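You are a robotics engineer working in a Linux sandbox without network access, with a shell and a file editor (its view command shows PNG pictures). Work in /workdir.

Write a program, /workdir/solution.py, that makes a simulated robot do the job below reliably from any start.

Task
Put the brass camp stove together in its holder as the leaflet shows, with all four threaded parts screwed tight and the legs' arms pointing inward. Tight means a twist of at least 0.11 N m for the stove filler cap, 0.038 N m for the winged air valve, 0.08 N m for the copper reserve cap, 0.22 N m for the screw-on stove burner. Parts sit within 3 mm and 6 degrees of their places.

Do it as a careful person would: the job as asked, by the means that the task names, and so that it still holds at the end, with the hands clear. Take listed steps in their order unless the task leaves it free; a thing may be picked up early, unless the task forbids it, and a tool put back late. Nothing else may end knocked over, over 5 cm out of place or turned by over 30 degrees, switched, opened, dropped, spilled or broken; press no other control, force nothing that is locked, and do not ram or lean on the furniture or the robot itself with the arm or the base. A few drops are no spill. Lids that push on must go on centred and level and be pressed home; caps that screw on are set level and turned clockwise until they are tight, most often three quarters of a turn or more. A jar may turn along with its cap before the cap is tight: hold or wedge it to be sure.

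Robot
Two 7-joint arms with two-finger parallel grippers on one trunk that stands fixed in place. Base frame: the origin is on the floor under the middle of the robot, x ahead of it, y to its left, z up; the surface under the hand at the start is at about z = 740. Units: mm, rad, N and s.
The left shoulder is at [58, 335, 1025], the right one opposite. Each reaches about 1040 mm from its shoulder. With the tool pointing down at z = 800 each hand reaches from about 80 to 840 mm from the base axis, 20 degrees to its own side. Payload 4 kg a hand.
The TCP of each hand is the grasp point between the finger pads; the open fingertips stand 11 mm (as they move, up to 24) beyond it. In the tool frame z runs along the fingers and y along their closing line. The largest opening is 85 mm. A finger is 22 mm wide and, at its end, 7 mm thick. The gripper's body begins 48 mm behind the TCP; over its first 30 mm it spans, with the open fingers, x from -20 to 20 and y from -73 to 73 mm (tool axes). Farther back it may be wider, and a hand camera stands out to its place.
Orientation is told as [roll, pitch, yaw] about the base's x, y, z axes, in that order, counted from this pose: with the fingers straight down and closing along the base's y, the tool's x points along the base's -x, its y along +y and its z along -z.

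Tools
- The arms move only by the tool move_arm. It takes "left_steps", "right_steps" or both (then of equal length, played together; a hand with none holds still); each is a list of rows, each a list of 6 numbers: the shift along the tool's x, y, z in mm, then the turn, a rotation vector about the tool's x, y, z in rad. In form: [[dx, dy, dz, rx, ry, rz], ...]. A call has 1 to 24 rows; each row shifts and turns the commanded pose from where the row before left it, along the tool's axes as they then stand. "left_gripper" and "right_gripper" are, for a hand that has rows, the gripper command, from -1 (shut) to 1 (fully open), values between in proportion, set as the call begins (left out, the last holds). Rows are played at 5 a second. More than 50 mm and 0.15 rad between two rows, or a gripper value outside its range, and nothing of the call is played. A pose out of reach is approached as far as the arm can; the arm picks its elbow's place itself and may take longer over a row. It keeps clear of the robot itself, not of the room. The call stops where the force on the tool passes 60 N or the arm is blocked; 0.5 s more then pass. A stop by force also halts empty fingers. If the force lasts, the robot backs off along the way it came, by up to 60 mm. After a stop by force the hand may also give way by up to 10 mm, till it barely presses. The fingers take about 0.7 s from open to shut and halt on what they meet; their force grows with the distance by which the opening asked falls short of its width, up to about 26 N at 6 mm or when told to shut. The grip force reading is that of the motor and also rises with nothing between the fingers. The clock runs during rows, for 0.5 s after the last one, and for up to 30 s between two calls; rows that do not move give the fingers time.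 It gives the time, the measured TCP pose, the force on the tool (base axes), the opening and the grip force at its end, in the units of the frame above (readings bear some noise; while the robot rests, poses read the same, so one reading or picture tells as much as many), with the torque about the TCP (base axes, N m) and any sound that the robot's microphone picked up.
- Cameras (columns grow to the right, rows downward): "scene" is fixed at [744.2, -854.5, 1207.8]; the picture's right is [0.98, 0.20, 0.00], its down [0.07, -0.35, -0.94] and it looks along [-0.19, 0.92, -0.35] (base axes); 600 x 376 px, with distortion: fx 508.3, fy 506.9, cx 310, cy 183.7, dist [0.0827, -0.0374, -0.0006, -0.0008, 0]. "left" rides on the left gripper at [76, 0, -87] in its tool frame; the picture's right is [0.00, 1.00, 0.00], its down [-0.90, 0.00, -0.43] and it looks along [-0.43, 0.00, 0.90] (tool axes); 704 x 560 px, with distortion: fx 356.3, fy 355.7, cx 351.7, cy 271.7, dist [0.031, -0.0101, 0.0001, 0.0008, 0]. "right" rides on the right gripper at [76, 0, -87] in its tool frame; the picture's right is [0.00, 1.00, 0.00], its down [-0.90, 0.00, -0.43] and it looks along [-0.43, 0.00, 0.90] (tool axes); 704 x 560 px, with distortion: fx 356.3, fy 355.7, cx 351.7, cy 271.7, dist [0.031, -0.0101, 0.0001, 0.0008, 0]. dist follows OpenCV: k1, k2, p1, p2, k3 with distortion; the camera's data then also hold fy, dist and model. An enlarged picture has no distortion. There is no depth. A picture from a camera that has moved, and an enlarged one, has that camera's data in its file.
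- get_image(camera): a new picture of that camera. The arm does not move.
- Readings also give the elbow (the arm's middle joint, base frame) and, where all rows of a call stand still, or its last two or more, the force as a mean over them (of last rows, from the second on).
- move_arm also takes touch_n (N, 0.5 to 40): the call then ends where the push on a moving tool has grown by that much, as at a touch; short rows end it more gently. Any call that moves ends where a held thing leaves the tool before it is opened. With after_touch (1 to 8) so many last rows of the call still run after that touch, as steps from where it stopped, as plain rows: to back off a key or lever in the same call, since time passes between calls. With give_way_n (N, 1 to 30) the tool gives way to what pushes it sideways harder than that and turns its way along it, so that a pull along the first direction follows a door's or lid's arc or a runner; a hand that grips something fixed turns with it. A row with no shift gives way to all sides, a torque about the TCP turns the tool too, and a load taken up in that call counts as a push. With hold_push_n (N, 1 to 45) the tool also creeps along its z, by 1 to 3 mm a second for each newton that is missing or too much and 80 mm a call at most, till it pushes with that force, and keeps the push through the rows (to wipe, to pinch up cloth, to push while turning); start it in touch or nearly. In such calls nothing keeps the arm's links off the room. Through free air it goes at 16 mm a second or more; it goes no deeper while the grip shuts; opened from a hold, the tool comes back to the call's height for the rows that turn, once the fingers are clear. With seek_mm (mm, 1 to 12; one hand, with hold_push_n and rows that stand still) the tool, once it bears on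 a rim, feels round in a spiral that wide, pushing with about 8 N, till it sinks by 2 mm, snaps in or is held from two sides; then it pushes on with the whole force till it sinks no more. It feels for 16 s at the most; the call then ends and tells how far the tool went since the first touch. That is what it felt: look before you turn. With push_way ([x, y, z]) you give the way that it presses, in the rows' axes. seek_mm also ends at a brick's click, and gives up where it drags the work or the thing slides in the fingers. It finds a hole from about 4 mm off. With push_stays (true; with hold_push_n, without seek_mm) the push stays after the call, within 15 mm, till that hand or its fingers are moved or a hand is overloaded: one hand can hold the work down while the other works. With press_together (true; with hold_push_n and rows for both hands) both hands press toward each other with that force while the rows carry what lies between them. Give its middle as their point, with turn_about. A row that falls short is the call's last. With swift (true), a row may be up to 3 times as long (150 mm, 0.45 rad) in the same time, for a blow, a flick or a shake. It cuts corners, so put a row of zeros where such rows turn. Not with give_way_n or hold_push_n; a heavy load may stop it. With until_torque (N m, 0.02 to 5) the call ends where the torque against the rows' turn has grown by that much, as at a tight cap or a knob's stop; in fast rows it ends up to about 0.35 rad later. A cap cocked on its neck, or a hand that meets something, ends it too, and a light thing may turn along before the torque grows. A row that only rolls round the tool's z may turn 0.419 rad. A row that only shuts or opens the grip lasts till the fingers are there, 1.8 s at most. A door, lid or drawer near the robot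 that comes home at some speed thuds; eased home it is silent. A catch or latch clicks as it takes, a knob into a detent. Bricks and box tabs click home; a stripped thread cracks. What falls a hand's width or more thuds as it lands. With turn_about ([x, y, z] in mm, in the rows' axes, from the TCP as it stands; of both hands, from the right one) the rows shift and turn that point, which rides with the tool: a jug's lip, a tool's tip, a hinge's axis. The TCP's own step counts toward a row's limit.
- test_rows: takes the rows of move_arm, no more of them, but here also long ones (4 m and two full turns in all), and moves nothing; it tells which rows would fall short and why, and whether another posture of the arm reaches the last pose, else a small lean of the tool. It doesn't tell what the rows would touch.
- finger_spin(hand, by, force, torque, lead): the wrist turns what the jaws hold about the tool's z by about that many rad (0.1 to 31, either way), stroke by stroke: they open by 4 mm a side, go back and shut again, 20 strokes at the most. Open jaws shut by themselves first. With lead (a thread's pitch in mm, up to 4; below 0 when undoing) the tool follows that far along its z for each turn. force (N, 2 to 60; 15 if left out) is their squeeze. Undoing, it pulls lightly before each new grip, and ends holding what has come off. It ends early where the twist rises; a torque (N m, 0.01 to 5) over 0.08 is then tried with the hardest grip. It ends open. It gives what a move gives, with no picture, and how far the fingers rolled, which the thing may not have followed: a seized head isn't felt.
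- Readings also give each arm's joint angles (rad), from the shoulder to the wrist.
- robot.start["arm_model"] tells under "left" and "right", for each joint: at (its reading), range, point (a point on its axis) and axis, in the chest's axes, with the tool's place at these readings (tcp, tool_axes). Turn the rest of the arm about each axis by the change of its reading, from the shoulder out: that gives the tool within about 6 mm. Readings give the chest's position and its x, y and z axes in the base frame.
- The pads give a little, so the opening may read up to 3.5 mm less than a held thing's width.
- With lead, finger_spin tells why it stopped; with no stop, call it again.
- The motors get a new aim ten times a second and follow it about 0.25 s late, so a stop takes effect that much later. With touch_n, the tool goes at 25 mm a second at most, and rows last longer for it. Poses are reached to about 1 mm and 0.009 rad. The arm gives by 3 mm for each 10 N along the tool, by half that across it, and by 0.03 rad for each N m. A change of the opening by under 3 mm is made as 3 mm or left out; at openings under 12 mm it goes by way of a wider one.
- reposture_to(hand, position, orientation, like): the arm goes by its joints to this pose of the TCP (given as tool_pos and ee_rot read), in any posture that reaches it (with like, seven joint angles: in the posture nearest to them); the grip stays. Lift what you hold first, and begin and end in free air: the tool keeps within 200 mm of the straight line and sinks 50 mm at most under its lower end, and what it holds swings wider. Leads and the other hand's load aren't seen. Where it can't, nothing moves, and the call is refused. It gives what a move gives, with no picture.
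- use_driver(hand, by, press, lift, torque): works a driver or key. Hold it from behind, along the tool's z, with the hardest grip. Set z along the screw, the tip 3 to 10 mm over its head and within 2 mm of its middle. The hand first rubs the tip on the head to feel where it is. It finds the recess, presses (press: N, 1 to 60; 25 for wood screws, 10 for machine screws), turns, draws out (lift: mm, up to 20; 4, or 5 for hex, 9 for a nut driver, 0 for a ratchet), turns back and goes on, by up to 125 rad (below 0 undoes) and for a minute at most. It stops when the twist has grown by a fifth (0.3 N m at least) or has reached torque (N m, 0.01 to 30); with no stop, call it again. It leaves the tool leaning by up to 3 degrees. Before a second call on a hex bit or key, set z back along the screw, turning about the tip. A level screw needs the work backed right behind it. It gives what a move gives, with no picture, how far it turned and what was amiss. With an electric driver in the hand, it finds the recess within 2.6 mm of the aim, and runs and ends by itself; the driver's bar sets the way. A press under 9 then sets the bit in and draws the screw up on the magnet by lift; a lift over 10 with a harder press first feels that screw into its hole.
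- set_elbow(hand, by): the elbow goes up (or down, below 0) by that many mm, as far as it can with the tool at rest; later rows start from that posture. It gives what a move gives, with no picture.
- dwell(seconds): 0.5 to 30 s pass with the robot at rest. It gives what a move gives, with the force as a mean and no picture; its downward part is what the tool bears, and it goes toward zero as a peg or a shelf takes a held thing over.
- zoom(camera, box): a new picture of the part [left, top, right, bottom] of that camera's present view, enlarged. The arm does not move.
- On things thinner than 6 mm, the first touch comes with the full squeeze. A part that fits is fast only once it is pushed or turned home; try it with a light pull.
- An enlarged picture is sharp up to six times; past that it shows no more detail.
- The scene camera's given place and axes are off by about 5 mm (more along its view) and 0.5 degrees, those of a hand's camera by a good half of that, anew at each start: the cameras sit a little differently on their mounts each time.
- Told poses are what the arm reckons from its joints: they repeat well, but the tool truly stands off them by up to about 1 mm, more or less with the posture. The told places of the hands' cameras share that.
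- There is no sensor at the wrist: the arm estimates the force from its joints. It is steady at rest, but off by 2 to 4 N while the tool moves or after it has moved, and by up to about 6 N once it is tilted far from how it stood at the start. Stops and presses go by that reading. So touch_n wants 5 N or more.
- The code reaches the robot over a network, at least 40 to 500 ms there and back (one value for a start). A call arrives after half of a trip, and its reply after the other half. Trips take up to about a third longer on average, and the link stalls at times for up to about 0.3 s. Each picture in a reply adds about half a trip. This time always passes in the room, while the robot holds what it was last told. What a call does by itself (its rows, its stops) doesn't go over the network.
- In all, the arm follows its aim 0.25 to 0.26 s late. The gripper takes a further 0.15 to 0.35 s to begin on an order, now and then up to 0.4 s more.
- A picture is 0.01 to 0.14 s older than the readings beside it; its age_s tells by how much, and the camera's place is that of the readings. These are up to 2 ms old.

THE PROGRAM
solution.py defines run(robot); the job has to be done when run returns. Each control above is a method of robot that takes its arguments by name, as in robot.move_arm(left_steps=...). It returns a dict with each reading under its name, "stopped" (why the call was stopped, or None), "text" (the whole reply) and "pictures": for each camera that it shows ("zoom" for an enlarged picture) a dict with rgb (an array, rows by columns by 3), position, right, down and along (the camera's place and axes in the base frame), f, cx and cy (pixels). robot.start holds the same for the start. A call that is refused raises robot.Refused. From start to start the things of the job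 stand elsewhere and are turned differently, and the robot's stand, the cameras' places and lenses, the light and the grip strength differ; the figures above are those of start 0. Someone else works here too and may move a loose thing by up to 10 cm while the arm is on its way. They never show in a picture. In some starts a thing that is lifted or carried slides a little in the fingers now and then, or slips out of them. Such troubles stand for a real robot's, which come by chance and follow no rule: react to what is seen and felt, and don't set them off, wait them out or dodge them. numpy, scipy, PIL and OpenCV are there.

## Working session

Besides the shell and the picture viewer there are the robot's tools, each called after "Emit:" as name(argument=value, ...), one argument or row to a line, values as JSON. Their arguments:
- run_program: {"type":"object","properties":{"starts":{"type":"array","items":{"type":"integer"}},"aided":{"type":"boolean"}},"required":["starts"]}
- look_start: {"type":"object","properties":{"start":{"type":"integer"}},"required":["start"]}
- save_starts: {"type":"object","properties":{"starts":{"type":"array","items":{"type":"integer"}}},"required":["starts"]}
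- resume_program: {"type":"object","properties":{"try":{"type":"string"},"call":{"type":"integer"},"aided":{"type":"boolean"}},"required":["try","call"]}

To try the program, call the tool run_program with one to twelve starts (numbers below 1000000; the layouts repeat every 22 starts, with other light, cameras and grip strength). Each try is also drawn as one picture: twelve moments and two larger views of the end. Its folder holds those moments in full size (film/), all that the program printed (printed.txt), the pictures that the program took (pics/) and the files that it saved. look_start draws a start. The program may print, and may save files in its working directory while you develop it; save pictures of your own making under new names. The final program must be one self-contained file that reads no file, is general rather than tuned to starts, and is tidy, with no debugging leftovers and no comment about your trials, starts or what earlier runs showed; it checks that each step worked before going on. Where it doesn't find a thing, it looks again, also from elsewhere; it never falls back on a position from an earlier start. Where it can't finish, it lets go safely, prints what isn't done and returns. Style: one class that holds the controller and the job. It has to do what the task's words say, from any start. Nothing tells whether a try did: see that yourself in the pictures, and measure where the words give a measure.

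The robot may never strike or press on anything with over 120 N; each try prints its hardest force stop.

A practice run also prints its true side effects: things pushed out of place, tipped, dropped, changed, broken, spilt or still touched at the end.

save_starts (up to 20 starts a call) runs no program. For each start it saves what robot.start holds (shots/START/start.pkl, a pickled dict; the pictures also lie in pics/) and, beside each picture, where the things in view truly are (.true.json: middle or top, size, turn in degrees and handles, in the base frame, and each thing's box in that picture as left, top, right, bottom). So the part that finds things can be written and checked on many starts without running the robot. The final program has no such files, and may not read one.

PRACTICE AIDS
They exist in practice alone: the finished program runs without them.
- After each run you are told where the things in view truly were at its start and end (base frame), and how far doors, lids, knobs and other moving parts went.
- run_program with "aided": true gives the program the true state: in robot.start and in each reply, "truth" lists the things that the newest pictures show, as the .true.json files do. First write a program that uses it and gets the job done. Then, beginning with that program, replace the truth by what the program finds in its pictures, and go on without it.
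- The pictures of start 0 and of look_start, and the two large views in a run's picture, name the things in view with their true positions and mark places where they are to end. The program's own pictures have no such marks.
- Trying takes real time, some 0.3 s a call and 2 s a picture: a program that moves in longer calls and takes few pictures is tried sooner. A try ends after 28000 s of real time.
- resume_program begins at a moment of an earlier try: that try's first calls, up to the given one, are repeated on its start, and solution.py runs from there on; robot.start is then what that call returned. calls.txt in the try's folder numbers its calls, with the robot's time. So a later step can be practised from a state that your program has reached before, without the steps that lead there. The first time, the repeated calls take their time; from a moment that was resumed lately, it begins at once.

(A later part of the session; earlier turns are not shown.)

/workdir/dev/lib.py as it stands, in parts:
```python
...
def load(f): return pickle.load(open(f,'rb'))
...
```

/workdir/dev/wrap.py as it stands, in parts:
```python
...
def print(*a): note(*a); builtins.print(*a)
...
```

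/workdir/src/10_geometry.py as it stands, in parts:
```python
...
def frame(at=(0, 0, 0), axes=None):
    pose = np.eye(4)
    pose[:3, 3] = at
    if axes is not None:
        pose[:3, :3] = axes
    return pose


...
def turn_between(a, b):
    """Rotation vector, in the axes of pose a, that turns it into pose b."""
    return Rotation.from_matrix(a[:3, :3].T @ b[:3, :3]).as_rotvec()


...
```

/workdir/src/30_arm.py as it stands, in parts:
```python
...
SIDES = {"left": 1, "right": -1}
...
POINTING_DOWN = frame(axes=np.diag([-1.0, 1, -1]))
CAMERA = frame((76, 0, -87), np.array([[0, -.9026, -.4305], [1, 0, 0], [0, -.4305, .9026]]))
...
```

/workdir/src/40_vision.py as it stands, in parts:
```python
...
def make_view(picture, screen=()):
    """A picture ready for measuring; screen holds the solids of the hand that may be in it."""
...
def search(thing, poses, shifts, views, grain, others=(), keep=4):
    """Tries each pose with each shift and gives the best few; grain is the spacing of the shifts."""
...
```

```bash
cd /workdir; cat build.sh; cat dev/wrap.py; cat dev/lib.py; cat dev/resume.py; cat dev/lg; cat dev/pv.py; cat /tmp/c12.py; cat /tmp/sub.py; ls runs; ls shots
```

```text
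#!/bin/sh
# build.sh [dev files...]
cd /workdir; cat src/[0-8]*.py "$@" > solution.py; python3 -m py_compile solution.py


# ================= development only
import re, pickle, time, traceback, base64, zlib
np.set_printoptions(precision=1, suppress=True, linewidth=200)
LOG = []; STATES = {}; RESUME = None; VERBOSE = False
NAMES = {'stove filler cap': FILLER, 'copper reserve cap': RESERVE, 'winged air valve': VALVE, 'spirit cup': CUP,
         'screw-on stove burner': BURNER, 'inner flame cap': INNER, 'black outer flame cap': OUTER,
         'stove windshield': WINDSHIELD, 'stove leg': LEG, 'iron pot ring': RING}
CALLS = [0]; TAG = ['']; T0 = time.time()
def wrap(name, before=None, after=None):
    old = getattr(StoveJob, name)
    def new(self, *a, **k):
        s = before(self, *a, **k) if before else None
        out = old(self, *a, **k)
        if after: after(self, out, s, *a, **k)
        return out
    setattr(StoveJob, name, new)
def rv(a, b): return np.degrees(turn_between(a, b))
import builtins
def note(*a):
    with open('log.txt', 'a') as f: builtins.print(*a, file=f)
def print(*a): note(*a); builtins.print(*a)
def say(self, *a): note(f"{CALLS[0]:4d} {self.reply['t']:5.0f}", *a)
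def _count(self, *a, **k): CALLS[0] += 1
def _called(self, out, s, control, **a):
    h = self.hand; opts = {k: v for k, v in a.items() if not k.endswith('steps') and k not in ('box', 'camera', 'push_way')}
    extra = [l for l in self.reply['text'].split('\n') if any(w in l for w in ('sound', 'felt', 'rolled', 'went', 'crack', 'thud', 'heard'))]
    if out or extra or VERBOSE or 'hold_push_n' in a or 'until_torque' in a or a.get('touch_n') == 5:
        say(self, '  ', *[f'{k[:5]}={v}' for k, v in opts.items()], self.tool()[:3, 3], 'F', np.array(self.reply[h + '_wrist_force']), 'Mz', self.reply[h + '_moment'][2], 'gap', self.opening(), re.sub(r'stopped in row (\d+) \(\w+ hand\): (.{0,24}).*', r'r\1 \2', out or ''), *[x[-40:] for x in extra])
wrap('call', _count, _called)
def _snapped(self, v, s, cam, box):
    LOG.append(dict(tag=TAG[0], call=CALLS[0], camera=cam, hand=self.hand, tool=self.tool(), opening=self.opening(), mount=self.mounts[cam], offset=self.offsets[cam], white=self.whites[cam], body=self.body,
                    held=self.held and (self.held.kind.name, self.held.in_hand), parts=[p.pose for p in self.parts], truth=self.reply.get('truth')))
wrap('snap', None, _snapped)
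def state(self):
    return dict(hand=self.hand, mounts=dict(self.mounts), offsets=dict(self.offsets), whites=dict(self.whites), body=self.body, fixtures=[vars(s) for s in self.fixtures], marks=self.marks, taken_at=self.taken_at,
                lenses={h: dict(f=l.f, centre=l.centre, size=l.size, told=l.told) for h, l in self.lenses.items()},
                held=[i for i, p in enumerate(self.parts) if p is self.held], parts=[{k: v for k, v in vars(p).items() if k != 'kind'} for p in self.parts])
def _locate(self, part):
    STATES[CALLS[0]] = state(self); TAG[0] = part.kind.name; flush()
    say(self, '==', part.kind.name, f'real {time.time() - T0:.0f}')
    if self.reply['t'] > TIME_LIMIT: raise LookupError('TIME')
wrap('locate', _locate)
def _inspected(self, f, s, part, pose):
    old = part.pose; part.pose = f.pose; m = np.array(self.misfit(part)); part.pose = old
    say(self, ' found' if f.score > .4 else ' WEAK', self.hand[0], f.pose[:3, 3], f'tilt {angle(f.pose[:3, 2], Z):.1f}', *(['misfit', m] if m[0] < 15 else [f'moved {gap_between(pose, f.pose):.0f}']), LASTFIT)
wrap('inspect', None, _inspected)
LASTFIT = []
_closest = closest_fit
def closest_fit(kind, pose, views, others):
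    f = _closest(kind, pose, views, others); LASTFIT[:] = [len(views), *(round(float(x), 2) for x in (f.score, f.share, f.tint)), *([] if f.sure else ['unsure'])]; return f
_hunt = hunt
def hunt(kind, *a):
    F = _hunt(kind, *a); note('hunt', kind.name, [(apply(f.pose, kind.shape.middle).round().astype(int).tolist(), round(float(f.promise), 2)) for f in F[:2]]); return F
_large = find_large
def find_large(thing, colour, *a):
    F = _large(thing, colour, *a); note('large', colour, F[0].pose[:2, 3], f'{heading(F[0].pose[:3, 0]):.0f} {F[0].score:.2f}'); return F
wrap('calibrate', lambda self, h: TAG.__setitem__(0, 'cal'), lambda self, b, s, h: say(self, 'cal', h, b[:3, 3], self.mounts[h][:3, 3], rv(np.eye(4), self.mounts[h]), self.whites[h]))
wrap('calibrate_scene', None, lambda self, o, s: say(self, 'cal scene', self.mounts['scene'][:3, 3], rv(np.eye(4), self.mounts['scene'])))
wrap('straighten', lambda self, p: say(self, ' STRAIGHTEN'))
SETBACKS = [0]
def _recovered(self, o, s):
    SETBACKS[0] += 1
    if SETBACKS[0] == STOP_AT_SETBACK: raise LookupError('SETBACKS')
wrap('recover', lambda self: say(self, ' RECOVER', self.opening(), self.reply[self.hand + '_grasp_force']), _recovered)
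wrap('review', lambda self: TAG.__setitem__(0, 'review'), lambda self, o, s: say(self, 'review', [np.array(self.misfit(p)) for p in self.parts[7:]]))
def _planned(self, p, s, *a):
    G = np.linalg.inv(p.place) @ p.end
    say(self, f" plan {p.hand[0]} {'seat' if p.goal.final else p.place[:3, 3]} cost {p.cost:.0f} w {p.width:.0f} gap {p.gap} lean {angle(-p.tool[:3, 2], Z):.0f}/{angle(-p.end[:3, 2], Z):.0f} tip {apply(G, [0, 0, fingertip(p.width)])} {time.time() - s:.0f}s")
wrap('plan', lambda *a: time.time(), _planned)
wrap('reach_for', lambda self, part, *a: part.pose, lambda self, t, s, part, *a: say(self, ' reach: part moved', (part.pose - s)[:3, 3], 'err', (self.tool() - t)[:3, 3]))
wrap('pick', None, lambda self, o, s, part, m: say(self, ' picked', self.opening()))
wrap('refit_held', lambda self, v: self.held.in_hand, lambda self, f, s, v: say(self, ' held', (self.held.in_hand - s)[:3, 3], np.degrees(Rotation.from_matrix(self.held.in_hand[:3, :3] @ s[:3, :3].T).as_rotvec()), f'{f.share:.2f} {f.count}'))
wrap('refit_body', lambda self, v: self.body, lambda self, f, s, v: say(self, ' body', (self.body - s)[:3, 3], f'{rv(s, self.body)[2]:.1f} {f.share:.2f} {f.count}'))
wrap('let_go', lambda self, o: self.held and say(self, ' let go at', (np.linalg.inv(self.body) @ self.tool() @ self.held.in_hand)[:3, 3]))
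MZ = []
wrap('twist', None, lambda self, o, s, *a, **k: MZ.append(self.reply[self.hand + '_moment'][2]))
wrap('feels_tight', lambda *a: MZ.clear(), lambda self, o, s, *a: say(self, ' tight?', o, MZ[-8:], len(MZ), self.opening()))
wrap('unwind', lambda self: say(self, 'UNWIND', self.reply['stopped'], self.reply[self.hand + '_joint angles']))
def flush():
    pickle.dump(LOG, open('log.pkl', 'wb')); pickle.dump(STATES, open('states.pkl', 'wb'))
def restore(robot):
    call, S = pickle.loads(zlib.decompress(base64.b64decode(RESUME))); CALLS[0] = call
    job = StoveJob.__new__(StoveJob); job.robot, job.reply, job.still, job.held = robot, dict(robot.start), False, None
    job.parts = [Record(kind=kind, seat=kind.seats[ORDER[:i].count(kind)]) for i, kind in enumerate(ORDER)]
    for k, v in S.items():
        if k not in ('parts', 'held', 'fixtures'): setattr(job, k, v)
    job.fixtures = [Record(**s) for s in S['fixtures']]; job.lenses = {h: Record(**l) for h, l in S['lenses'].items()}
    for p, d in zip(job.parts, S['parts']): vars(p).update({k: v for k, v in d.items() if k != 'seat'})
    if 'FIX' in globals(): FIX(job)
    return job
TAG[0] = 'over'; UNTIL = 12; STOP_AT_SETBACK = 8; TIME_LIMIT = 2500
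_mount = StoveJob.mount
def mount(self, part):
    if not part.done:
        if [p is part for p in self.parts].index(True) >= UNTIL: raise LookupError('UNTIL')
        _mount(self, part)
StoveJob.mount = mount
def run(robot):
    try:
        if RESUME and robot.start['t'] > 1: job = restore(robot); job.survey = lambda: None
        else: job = StoveJob(robot)
        job.run()
    except Exception:
        print(traceback.format_exc())
    flush(); print('calls', CALLS[0], 'real', round(time.time() - T0), 'sim', job.reply['t'])
import glob,pickle,json,sys,time
for _f in sorted(glob.glob('/workdir/src/[0-8]*.py')): exec(compile(open(_f).read(),_f,'exec'))
np.set_printoptions(precision=2,suppress=True,linewidth=170)
def load(f): return pickle.load(open(f,'rb'))
def rgb_of(view): return (255*np.clip((np.exp(view.levels[0])-20)/255,0,1)**.7).astype(np.uint8)
def draw(view,P,col=(0,255,255),im=None):
    if im is None: im=rgb_of(view).copy()
    for u,v in project(view,P):
        if abs(u)<3000 and abs(v)<3000: cv2.circle(im,(int(u*16),int(v*16)),12,col,-1,cv2.LINE_AA,4)
    return im
def save(f,im): cv2.imwrite(f,im[...,::-1])
def tile(ims,cols,w):
    h=int(w*.8); ims=[cv2.resize(i,(w,h),interpolation=cv2.INTER_AREA) for i in ims]; ims+=[0*ims[0]]*(-len(ims)%cols)
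    return np.vstack([np.hstack(ims[i:i+cols]) for i in range(0,len(ims),cols)])
def truths(s):
    T=[]
    for c in ['scene','left','right']:
        for t in json.load(open(f'/workdir/shots/{s}/pics/000_{c}.true.json'))['things']:
            if not any(t['name']==u['name'] and t['centre']==u['centre'] for u in T): T.append(t)
    return T
NAMES = {'stove filler cap': FILLER, 'copper reserve cap': RESERVE, 'winged air valve': VALVE, 'spirit cup': CUP,
         'screw-on stove burner': BURNER, 'inner flame cap': INNER, 'black outer flame cap': OUTER,
         'stove windshield': WINDSHIELD, 'stove leg': LEG, 'iron pot ring': RING}
RUNS={s:f'/workdir/runs/011_start{s}' for s in (1,5,7,11,13,14,15,16)}; RUNS[0]='/workdir/runs/010_start0'
def picture(f):
    j=json.load(open(f[:-4]+'.json')); j={k:(np.array(v) if isinstance(v,list) else v) for k,v in j.items()}
    j['rgb']=cv2.imread(f)[...,::-1].copy(); return j
def run_views(d,keep=lambda l:True,mounted=False):
    L=load(d+'/log.pkl'); F=sorted(glob.glob(d+'/pics/*_zoom.png'),key=lambda f:int(f.split('/')[-1].split('_')[0]))[-len(L):]; out=[]
    for i,(l,f) in enumerate(zip(L,F)):
        l['index']=i
        if keep(l):
            v=make_view(picture(f),placed(hand_solids(l['opening']),l['tool'])); v.camera=v.hand=l.get('camera',l['hand'])
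            if mounted: v.pose=shifted(v.told,l['offset'])@l['mount']; v.white=l['white']
            v.tag=l['tag']; v.tool=l['tool']; v.log=l; out.append(v)
    return out
def start_views(d):
    return [make_view(picture(f'{d}/pics/000_{c}.png')) for c in ('scene','left','right')]
CAL=load('/workdir/dev/cal.pkl')
def calibrated(s,keep):
    V=run_views(RUNS[s],keep)
    for v in V: v.pose=v.told@CAL[s][1][v.hand]
    return V
def true_fixtures(s):
    out=placed(BODY.solids+HOLDER.solids,CAL[s][0])
    for t in load(RUNS[s]+'/truth.pkl'):
        P=frame((*t['centre'][:2],TABLE))@turned(Z,t['yaw']); k={'stove leaflet':LEAFLET,'stove frame board':RACK,'stove burner board':BOARD}.get(t['name'])
        if k: out+=placed(k.solids+(BOARD_FITTINGS.solids if k is BOARD else RACK_FITTINGS.solids if k is RACK else []),P)
    return out
def whiten(V,body):
    ring=apply(body,[(r*np.cos(a),r*np.sin(a),-9) for r in (130,160,190) for a in np.arange(0,6.28,.1)])
    for h in set(v.hand for v in V):
        W=[v for v in V if v.hand==h]
        for v in W: v.white=np.zeros(3)
        w=greyest(np.vstack([colours(v,ring,2)[shows(v,ring,placed(BODY.solids[:1],body))] for v in W]))
        for v in W: v.white=w
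def job_at(run,call=None,tool=None):
    """A job object in the state that a run had at a call."""
    SS=load(f'/workdir/runs/{run}/states.pkl'); call=max(c for c in SS if call is None or c<=call); S=SS[call]
    job=StoveJob.__new__(StoveJob); job.held=None; job.call_no=call
    job.parts=[Record(kind=kind,seat=kind.seats[ORDER[:i].count(kind)]) for i,kind in enumerate(ORDER)]
    for k,v in S.items():
        if k not in ('parts','held','fixtures'): setattr(job,k,v)
    job.fixtures=[Record(**s) for s in S['fixtures']]
    for p,d in zip(job.parts,S['parts']): vars(p).update({k:v for k,v in d.items() if k!='seat'})
    L=[l for l in load(f'/workdir/runs/{run}/log.pkl') if l['call']<=call and l['hand']==job.hand]
    job._tool=L[-1]['tool']; job._open=L[-1]['opening']; job.tool=lambda:job._tool; job.opening=lambda:job._open
    return job
"""resume.py RUN CALL [extra python]: writes dev/r.py with the state embedded."""
import sys,pickle,zlib,base64
S=pickle.load(open(f'/workdir/runs/{sys.argv[1]}/states.pkl','rb')); c=int(sys.argv[2])
open('/workdir/dev/r.py','w').write(f"RESUME = {base64.b64encode(zlib.compress(pickle.dumps((c,S[c])))).decode()!r}\n"+'\n'.join(sys.argv[3:])+'\n')
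#!/bin/sh
# lg RUN FROM TO : log lines between calls
awk -v a=$2 -v b=$3 '{ if ($1 ~ /^[0-9]+$/) c=$1; if (c>=a && c<=b) print }' /workdir/runs/$1/log.txt | grep -v -E '^ *[0-9]+ +[0-9]+  body \[' | cut -c1-170
"""pv.py RUN FROM TO [cols w] : tile pictures between calls, with the believed outline"""
exec(open('/workdir/dev/lib.py').read())
a,b=int(sys.argv[2]),int(sys.argv[3]); cols=int(sys.argv[4]) if len(sys.argv)>4 else 4; w=int(sys.argv[5]) if len(sys.argv)>5 else 400
V=run_views('/workdir/runs/'+sys.argv[1],lambda l:a<=l['call']<=b,True)
ims=[]
for v in V:
    im=rgb_of(v).copy(); cv2.putText(im,f"{v.log['call']} {v.camera}",(8,34),0,1.1,(0,255,255),2); ims.append(im)
save('/tmp/a.png',tile(ims,cols,w)); print(len(ims))
exec(open('/workdir/dev/lib.py').read())
def pads(opening):
    half, tip = opening / 2, fingertip(opening)
    corner=[(8+3*x,tip-3+3*z) for x,z,_ in circle(12)[:4]]
    ring=[(11,tip-PAD_LENGTH),*corner,*[(-x,z) for x,z in corner[::-1]],(-11,tip-PAD_LENGTH)]
    return shape([prism(ring,at,at+7,pose=turned(X,90)) for at in (half,-half-7)],1.0)
PADS=pads(85.2)
def finger_mount(views):
    own=[Record(**{**vars(v),'pose':CAMERA,'screen':()}) for v in views]
    f=search(PADS,[np.eye(4)],lattice(spread(12,1.5),spread(12,1.5),spread(15,3))@CAMERA[:3,:3].T,own[:2],1.5)[0]
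    f=fit(PADS,f.pose,own,(3,3,5,.4,.4,.4),(1.5,1,.6,.4,.3,.3))
    return np.linalg.inv(f.pose@np.eye(4)),f
def calibrate3(views, body, seen_pads, wz=1, wf=3):
    marks = lattice((-60, 60), (-60, 60), (50, 90))
    fits = [fit(BODY, body, [view], (6, 6, 6, 1, 1, 2), (2.5, 1.8, 1.2, .8, .5, .4, .3)) for view in views]
    seen = [project(view, apply(found.pose, marks)) for view, found in zip(views, fits)]
    tips=lattice([0],(-45,45),[0])
    def unpack(x):
        mount = frame(x[4:7], Rotation.from_rotvec(x[7:] / 500).as_matrix())
        for view in views: view.pose = view.told @ mount
        return frame((*body[:2,3]+x[1:3], BODY_FOOT+x[3]*wz),body[:3,:3]) @ turned(Z, x[0]), mount
    def misses(x):
        b,m=unpack(x); points = apply(b, marks)
        return np.concatenate([x[3:4]/2,x[4:7]/6,x[7:]/3, wf*((apply(np.linalg.inv(CAMERA@m),tips)-apply(np.linalg.inv(CAMERA)@seen_pads,tips))*[1,1,.4]).ravel()] + [(project(view, points) - uv).ravel() * pixel_size(view, points[0])
                                             * found.share for view, found, uv in zip(views, fits, seen)])
    return unpack(optimize.least_squares(misses, np.zeros(10), loss="soft_l1", f_scale=.5).x)
for s in (11,7,2,3,4,5,6,8,9,12,13,14):
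    d=f'/workdir/runs/024_start{s}'
    V=run_views(d,lambda l:l['camera']!='scene' and l['call']<330); S=load(d+'/states.pkl'); st=dict(zip(('scene','left','right'),start_views(d)))
    for v in V: v.told=v.pose=shifted(v.tool,-v.log['offset'])@CAMERA
    for h in ('right','left'):
        W=[v for v in V if v.camera==h and v.tag=='cal']; t=time.time()
        _,f=finger_mount([st[h]]+[v for v in V if v.camera==h and v.tag=='over'][:1]+W)
        for wz,wf in ((0,0),(1,3)):
            b=W[0].log['body']
            for v in W: v.pose=v.told@np.linalg.inv(CAMERA)@np.linalg.inv(f.pose)@CAMERA
            for _ in range(2): b,m=calibrate3(W,b,f.pose,wz,wf)
            sh=np.array([fit(BODY,b,[v],(.01,)*6,(.4,)).share for v in W])
            # loose parts seen from two or three sides
            zs=[]; calls=sorted(S)
            for c0,c1 in zip(calls,calls[1:]):
                U=[v for v in V if v.camera==h and c0<v.log['call']<=c1 and not v.log['held']][:2]
                if len(U)==2 and U[0].f[0]>1200 and U[1].f[0]>1200:
                    i=[k.name for k in ORDER].index(U[0].tag); P=S[c0]['parts'][i]['pose']
                    if P is not None and P[2,3]<775:
                        for v in U: v.pose=v.told@m; v.white=v.log['white']
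                        g=closest_fit(ORDER[i],P,U,[]) if s==11 else best_fits(ORDER[i],[Record(pose=P)],U,2,[])[0]
                        z=apply(g.pose,ORDER[i].shape.points)[:,2].min()
                        if g.share>.5 and len(zs)<4: zs.append((round(float((z-740+4)%12-4),1),round(g.share,2)))
            print(s,h[0],wf,round(f.share,2),b[:3,3],m[:3,3],np.degrees(turn_between(np.eye(4),m)),sh,zs)
def sub(f,a,b):
    f='/workdir/'+f; s=open(f).read(); assert s.count(a)==1,(f,a,s.count(a)); open(f,'w').write(s.replace(a,b))
002_start0
004_start0
005_start0
006_start0
007_start0
008_start10
009_start10
010_start0
010_start13
011_start1
011_start11
011_start13
011_start14
011_start15
011_start16
011_start5
011_start7
012_start10
013_start10
014_start10
015_start10
016_start10
017_start10
018_start10
019_start10
020_start10
021_start0
022_start1
023_start1
024_start11
024_start12
024_start13
024_start14
024_start2
024_start3
024_start4
024_start5
024_start6
024_start7
024_start8
024_start9
0
1
10
11
12
13
14
15
16
17
18
19
2
22
23
24
25
3
4
44
45
5
6
7
8
9
```

View /workdir/start0/pics/000_left.png

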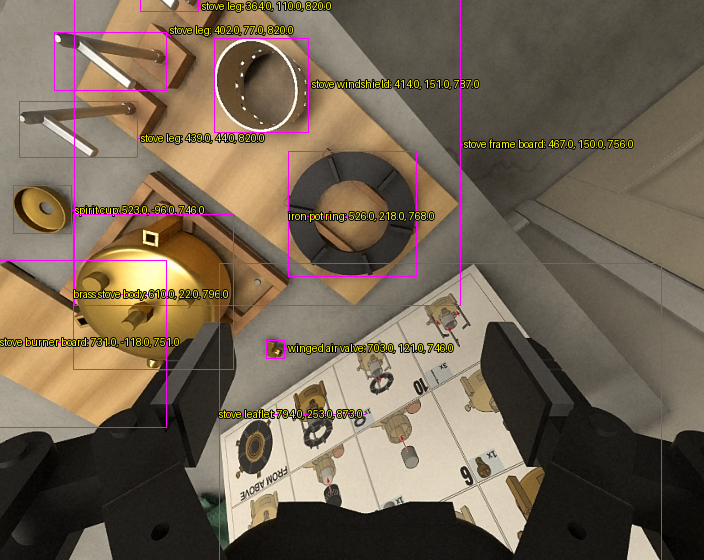

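```bash
cd /workdir; cp -r src /workdir/dev/src_v1; for s in 2 3 4 5 6 7 8 9 11 12 13 14; do echo "== $s"; grep -E "^Setback|^Stopped|^Not done|put together|^calls" runs/024_start$s/log.txt | sort | uniq -c | cut -c1-150; done; ls runs/024_start5; dev/lg 024_start5 0 260
```

```text
== 2
      1 Not done: reserve cap, air valve, spirit cup, burner, inner flame cap, outer flame cap, windshield, leg, leg, leg, pot ring.
      1 Setback with the reserve cap: it slipped in the fingers.
      1 Stopped: the reserve cap was not found.
      1 calls 272 real 1135 sim 509.9
== 3
      1 Not done: air valve, spirit cup, burner, inner flame cap, outer flame cap, windshield, leg, leg, leg, pot ring.
      7 Setback with the air valve: there is no way to take hold of it.
      1 Setback with the filler cap: it is no longer where it was.
      1 Stopped: SETBACKS.
      1 calls 393 real 1448 sim 749.9
== 4
      1 Not done: air valve, spirit cup, burner, inner flame cap, outer flame cap, windshield, leg, leg, leg, pot ring.
      8 Setback with the air valve: there is no way to take hold of it.
      1 Stopped: SETBACKS.
      1 calls 331 real 1213 sim 626.6
== 5
      1 Setback with the air valve: no clear way.
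      1 The stove is put together.
      1 calls 814 real 2260 sim 1653.2
== 6
      1 Not done: spirit cup, burner, inner flame cap, outer flame cap, windshield, leg, leg, leg, pot ring.
      1 Setback with the spirit cup: the fingers met something on the way to it.
      1 Stopped: the spirit cup could not be brought onto its seat.
      1 calls 832 real 2030 sim 1276.8
== 7
      1 Not done: air valve, spirit cup, burner, inner flame cap, outer flame cap, windshield, leg, leg, leg, pot ring.
      1 Setback with the air valve: the fingers did not close on it as they should.
      7 Setback with the air valve: there is no way to take hold of it.
      1 Stopped: SETBACKS.
      1 calls 463 real 1676 sim 935.6
== 8
      1 Not done: spirit cup, burner, inner flame cap, outer flame cap, windshield, leg, leg, leg, pot ring.
      1 Setback with the air valve: the hand has no room the way it holds it.
      7 Setback with the spirit cup: there is no way to take hold of it.
      1 Stopped: SETBACKS.
      1 calls 541 real 1795 sim 1013.5
== 9
      6 Setback with the leg: no clear way.
      1 The stove is put together.
      1 calls 837 real 2095 sim 1387.1
== 11
      1 Not done: filler cap, reserve cap, air valve, spirit cup, burner, inner flame cap, outer flame cap, windshield, leg, leg, leg, pot ring.
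      3 Setback with the filler cap: it is no longer where it was.
      1 Setback with the filler cap: the hand has no room the way it holds it.
      4 Setback with the filler cap: there is no way to take hold of it.
      1 Stopped: SETBACKS.
      1 calls 747 real 2556 sim 1594.0
== 12
      1 Not done: burner, inner flame cap, outer flame cap, windshield, leg, leg, leg, pot ring.
      1 Setback with the burner: it slipped in the fingers.
      6 Setback with the burner: there is no way to take hold of it.
      1 Setback with the reserve cap: no clear way.
      1 Stopped: SETBACKS.
      1 calls 593 real 2406 sim 1255.3
== 13
      1 Not done: spirit cup, burner, inner flame cap, outer flame cap, windshield, leg, leg, leg, pot ring.
      1 Setback with the air valve: no clear way.
      6 Setback with the spirit cup: no clear way.
      1 Setback with the spirit cup: the fingers did not close on it as they should.
      1 Stopped: SETBACKS.
      1 calls 733 real 2067 sim 1292.3
== 14
      1 Not done: reserve cap, air valve, spirit cup, burner, inner flame cap, outer flame cap, windshield, leg, leg, leg, pot ring.
      1 Setback with the filler cap: no clear way.
      7 Setback with the reserve cap: there is no way to take hold of it.
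      1 Stopped: SETBACKS.
      1 calls 219 real 1980 sim 635.6
calls.txt
film
film.png
log.pkl
log.txt
pics
printed.txt
solution.py
states.pkl
large brass [439.3  -9.7] -90 0.45
large paper [766.2  31. ] -92 0.35
  44   103 cal right [439.6  -9.6 749. ] [-0.3  2.5  5.3] [-0.2 -0.2 -0. ] [4.8 4.8 4.7]
  57   133 cal left [439.9 -10.3 749. ] [ 0.6 -0.3 -0.6] [-0.   0.1 -0.1] [4.9 4.8 4.7]
  58   133 cal scene [-4.  13.7  5.5] [0.7 0.1 0.2]
large wood [418.2 163.1] -91 0.63
large wood [ 409.8 -200.7] -90 0.77
hunt pot ring [([508, 161, 768], 0.43), ([492, 138, 768], 0.03)]
hunt burner [([568, 15, 757], 0.56), ([388, 220, 791], 0.41)]
hunt spirit cup [([404, 226, 757], 0.45), ([579, -205, 764], 0.2)]
hunt filler cap [([581, -193, 751], 0.62), ([357, -286, 743], 0.22)]
hunt reserve cap [([472, -294, 748], 0.66)]
hunt air valve [([356, -291, 747], 0.5), ([581, 23, 748], 0.03)]
hunt outer flame cap [([580, -67, 752], 0.71), ([299, -5, 768], 0.11)]
hunt windshield [([308, -28, 775], 0.61), ([291, 211, 782], 0.32)]
hunt inner flame cap [([232, -202, 735], 0.39), ([348, -11, 759], 0.34)]
  58   133 == inner flame cap real 760
  64   175  found l [ 234.1 -200.4  740.1] tilt 1.4 moved 15 [2, 0.6, 0.65, 0.96]
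  64   175 == filler cap real 783
  71   190  found r [ 581.3 -193.1  740.1] tilt 1.7 moved 0 [2, 0.59, 0.65, 0.9]
  71   190  plan r seat cost 15 w 25 gap 6 lean 2/0 tip [ 0. -0.  1.] 1s
  77   204  reach: part moved [-0.1 -0.1  0.1] err [0.  0.2 0. ]
  79   208  picked 25.6
  83   216  held [ 0.6 -0.4  1. ] [-0.3 -1.8 -0. ] 0.71 295
  88   225    touch=5 [394.6 -12.  846.3] F [ 0.7 -0.1  0.1] Mz 0.3 gap 25.6 r6 the force on the tool ch
  88   225  let go at [  0.2 -45.5  71.1]
  90   228 == filler cap real 836
  97   237  found r [394.2  -9.7 820.1] tilt 0.5 misfit [0.1 3.1 0.5 0. ] [2, 0.8, 0.87, 0.95]
 106   255  reach: part moved [ 0.5 -0.3  0.2] err [ 0.1 -0.   0.6]
 134   326    until=0.24 [393.8 -10.5 841. ] F [-0.1 -0.6 -0.8] Mz 0.11 gap 25.2 r7 the torque grew by the a
 135   327  tight? True [0.54] 1 25.2
 136   330    until=0.24 [395.1  -9.6 841.7] F [ 3.6  0.9 -0.3] Mz 0.51 gap 24.8 
 141   340    until=0.24 [393.7 -10.2 842.5] F [-0.9 -1.  -1. ] Mz 0.06 gap 25.2 r2 the torque grew by the a
 142   342  tight? True [0.48] 1 25.2
 144   345 == filler cap real 959
 151   353  found r [395.2  -9.9 816.4] tilt 0.6 misfit [ 0.2 -0.6  0.6  0. ] [2, 0.74, 0.81, 0.95]
 151   353 == reserve cap real 967
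 157   364  found r [ 471.1 -293.1  739.9] tilt 1.6 moved 2 [2, 0.66, 0.72, 0.68]
 157   364  plan r seat cost 14 w 23 gap 6 lean 2/0 tip [ 0.  -0.   1.8] 1s
 165   378  reach: part moved [ 0.2  0.3 -0.1] err [0.3 0.5 0.1]
 167   382  picked 22.9
 171   387  held [ 0.6 -0.2 -0.9] [ 0.1  1.2 -0. ] 0.78 232
 176   396    touch=5 [463.7  29.  844. ] F [-0.2 -0.1  3. ] Mz 0.26 gap 22.9 
 176   396  let go at [-39.2  22.8  69.9]
 178   400 == reserve cap real 1007
 185   408  found r [463.2  28.2 819.1] tilt 0.3 misfit [0.1 3.9 0.3 0. ] [2, 0.75, 0.81, 0.84]
 194   425  reach: part moved [ 0.1  0.5 -0. ] err [-0.5  0.1  0.2]
 235   528    until=0.24 [462.7  29.4 839.9] F [-0.2  0.3  0. ] Mz 0.07 gap 22.3 r3 the torque grew by the a
 236   529  tight? True [0.57] 1 22.9
 237   532    until=0.24 [463.1  28.5 839.6] F [ 0.8 -1.  -0.7] Mz 0.49 gap 22.9 
 242   543    until=0.24 [462.3  29.  840.3] F [-1.1  0.1 -0.2] Mz 0.06 gap 22.3 r3 the torque grew by the a
 243   545  tight? True [0.55] 1 22.3
 245   548 == reserve cap real 1163
 252   556  found r [463.   28.4 815.4] tilt 0.2 misfit [0.2 0.2 0.2 0. ] [2, 0.74, 0.8, 0.77]
 252   556 == air valve real 1171
 258   568  found r [ 360.4 -299.3  749.2] tilt 103.3 moved 1 [2, 0.69, 0.77, 0.87]
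 258   568  plan l [ 386.  -161.7  762.3] cost 38 w 13 gap 6 lean 25/34 tip [-0.   2.4 -5.3] 7s
```

```bash
cd /workdir; cat > /tmp/e1.py <<'E'
exec(open('/workdir/dev/lib.py').read())
import re,collections
D=collections.defaultdict(list)
for f in sorted(glob.glob('/workdir/runs/024_*/log.txt'))+glob.glob('/workdir/runs/02[23]_*/log.txt'):
    k=None; first=set()
    for l in open(f):
        m=re.search(r'== (.*) real',l)
        if m: k=m.group(1)
        m=re.search(r'(found|WEAK) . \[(.*?)\] tilt ([\d.]+) (moved|misfit).*\[\d, ([\d.]+)',l)
        if m and m.group(4)=='moved' and k not in first:
            first.add(k); D[k].append(f"{float(m.group(3)):.0f}/{m.group(5)[1:]}")
for k,v in D.items(): print(k,' '.join(v))
for s in (0,1,2,3,7,15,22,44):
    st=load(f'/workdir/shots/{s}/start.pkl')
    o=[]
    for h in SIDES:
        T=frame(st[h+'_tool_pos'],Rotation.from_euler('xyz',st[h+'_ee_rot']).as_matrix())@POINTING_DOWN
        m=np.linalg.inv(CAMERA)@np.linalg.inv(T)@make_view(st['pictures'][h]).told
        o+=[m[:3,3],np.degrees(turn_between(np.eye(4),m)),round(st['pictures'][h]['f'])]
    print(s,*o,st['chest position'])
print(json.load(open('/workdir/shots/15/pics/000_left.true.json'))['things'][:3])
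E
python3 /tmp/e1.py
```

```text
spirit cup 4/.55 0/.49 1/.78 0/.78 46/.23 177/.6 0/.68
windshield 19/.74 13/.66 0/.72 0/.79 0/.73 0/.73
filler cap 0/.38 0/.6 0/.75 0/.7 0/.68 1/.68 1/.72 2/.59 0/.66 1/.68 1/.71 1/.71
reserve cap 1/.56 1/.69 89/.65 1/.7 1/.67 0/.74 2/.66 1/.68 1/.65 1/.67 1/.56
air valve 114/.53 114/.73 114/.7 115/.72 103/.69 114/.69 115/.55 114/.74 115/.68
burner 72/.49 45/.63 64/.69 71/.74 73/.63
inner flame cap 0/.51 1/.6 2/.45 1/.62
outer flame cap 1/.69 1/.73
leg 3/.59 2/.71
pot ring 0/.64 0/.68
0 [ 0.   -0.37 -0.4 ] [ 0.   -0.01  0.07] 356 [-1.   -0.54 -0.03] [0.05 0.   0.01] 356 [-0.0, -0.0, 1024.7]
1 [-0.19 -0.13  0.21] [-0.08  0.09  0.05] 356 [-0.45 -1.12 -0.2 ] [-0.07  0.06 -0.02] 356 [0.1, -0.0, 1024.8]
2 [-0.1  -0.26  0.54] [ 0.07 -0.02 -0.  ] 356 [ 0.77 -0.36 -0.17] [ 0.05 -0.04  0.02] 356 [0.0, -0.1, 1024.7]
3 [-0.15 -0.43  5.55] [ 0.01 -0.1   0.12] 356 [0.37 0.23 0.22] [ 0.02 -0.12  0.04] 356 [-0.1, -0.0, 1024.5]
7 [ 0.1  -1.32 -0.34] [ 0.11 -0.08  0.02] 356 [ 0.5  -0.04  0.26] [ 0.12 -0.19  0.05] 356 [0.1, 0.1, 1024.8]
15 [ 0.25 -0.36 -0.4 ] [-0.03 -0.06 -0.03] 356 [-0.55  0.4   0.14] [ 0.05 -0.07 -0.02] 356 [0.1, -0.0, 1024.7]
22 [-0.2   0.09 -0.02] [ 0.1  -0.06  0.07] 356 [ 0.57 -0.77 -0.31] [ 0.06 -0.08  0.13] 356 [-0.1, -0.1, 1024.8]
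44 [ 0.1  -0.14 -0.23] [ 0.11  0.02 -0.02] 356 [ 0.53 -0.76 -0.03] [ 0.04 -0.05  0.01] 356 [-0.0, -0.1, 1025.0]
[{'name': 'spirit cup', 'centre': [514.0, -67.0, 746.0], 'size': [48.0, 48.0, 12.0], 'yaw': 133.0, 'tilt': 0, 'foot_top_z': [740.0, 752.0], 'box': [19, 185, 77, 233]}, {'name': 'inner flame cap', 'centre': [643.0, -211.0, 749.0], 'size': [20.0, 20.0, 18.0], 'yaw': -171.0, 'tilt': 0, 'foot_top_z': [740.0, 758.0]}, {'name': 'black outer flame cap', 'centre': [809.0, -144.0, 764.0], 'size': [30.0, 30.0, 24.0], 'yaw': 53.0, 'tilt': 0, 'foot_top_z': [752.0, 776.0], 'box': [44, 412, 79, 435]}]
```

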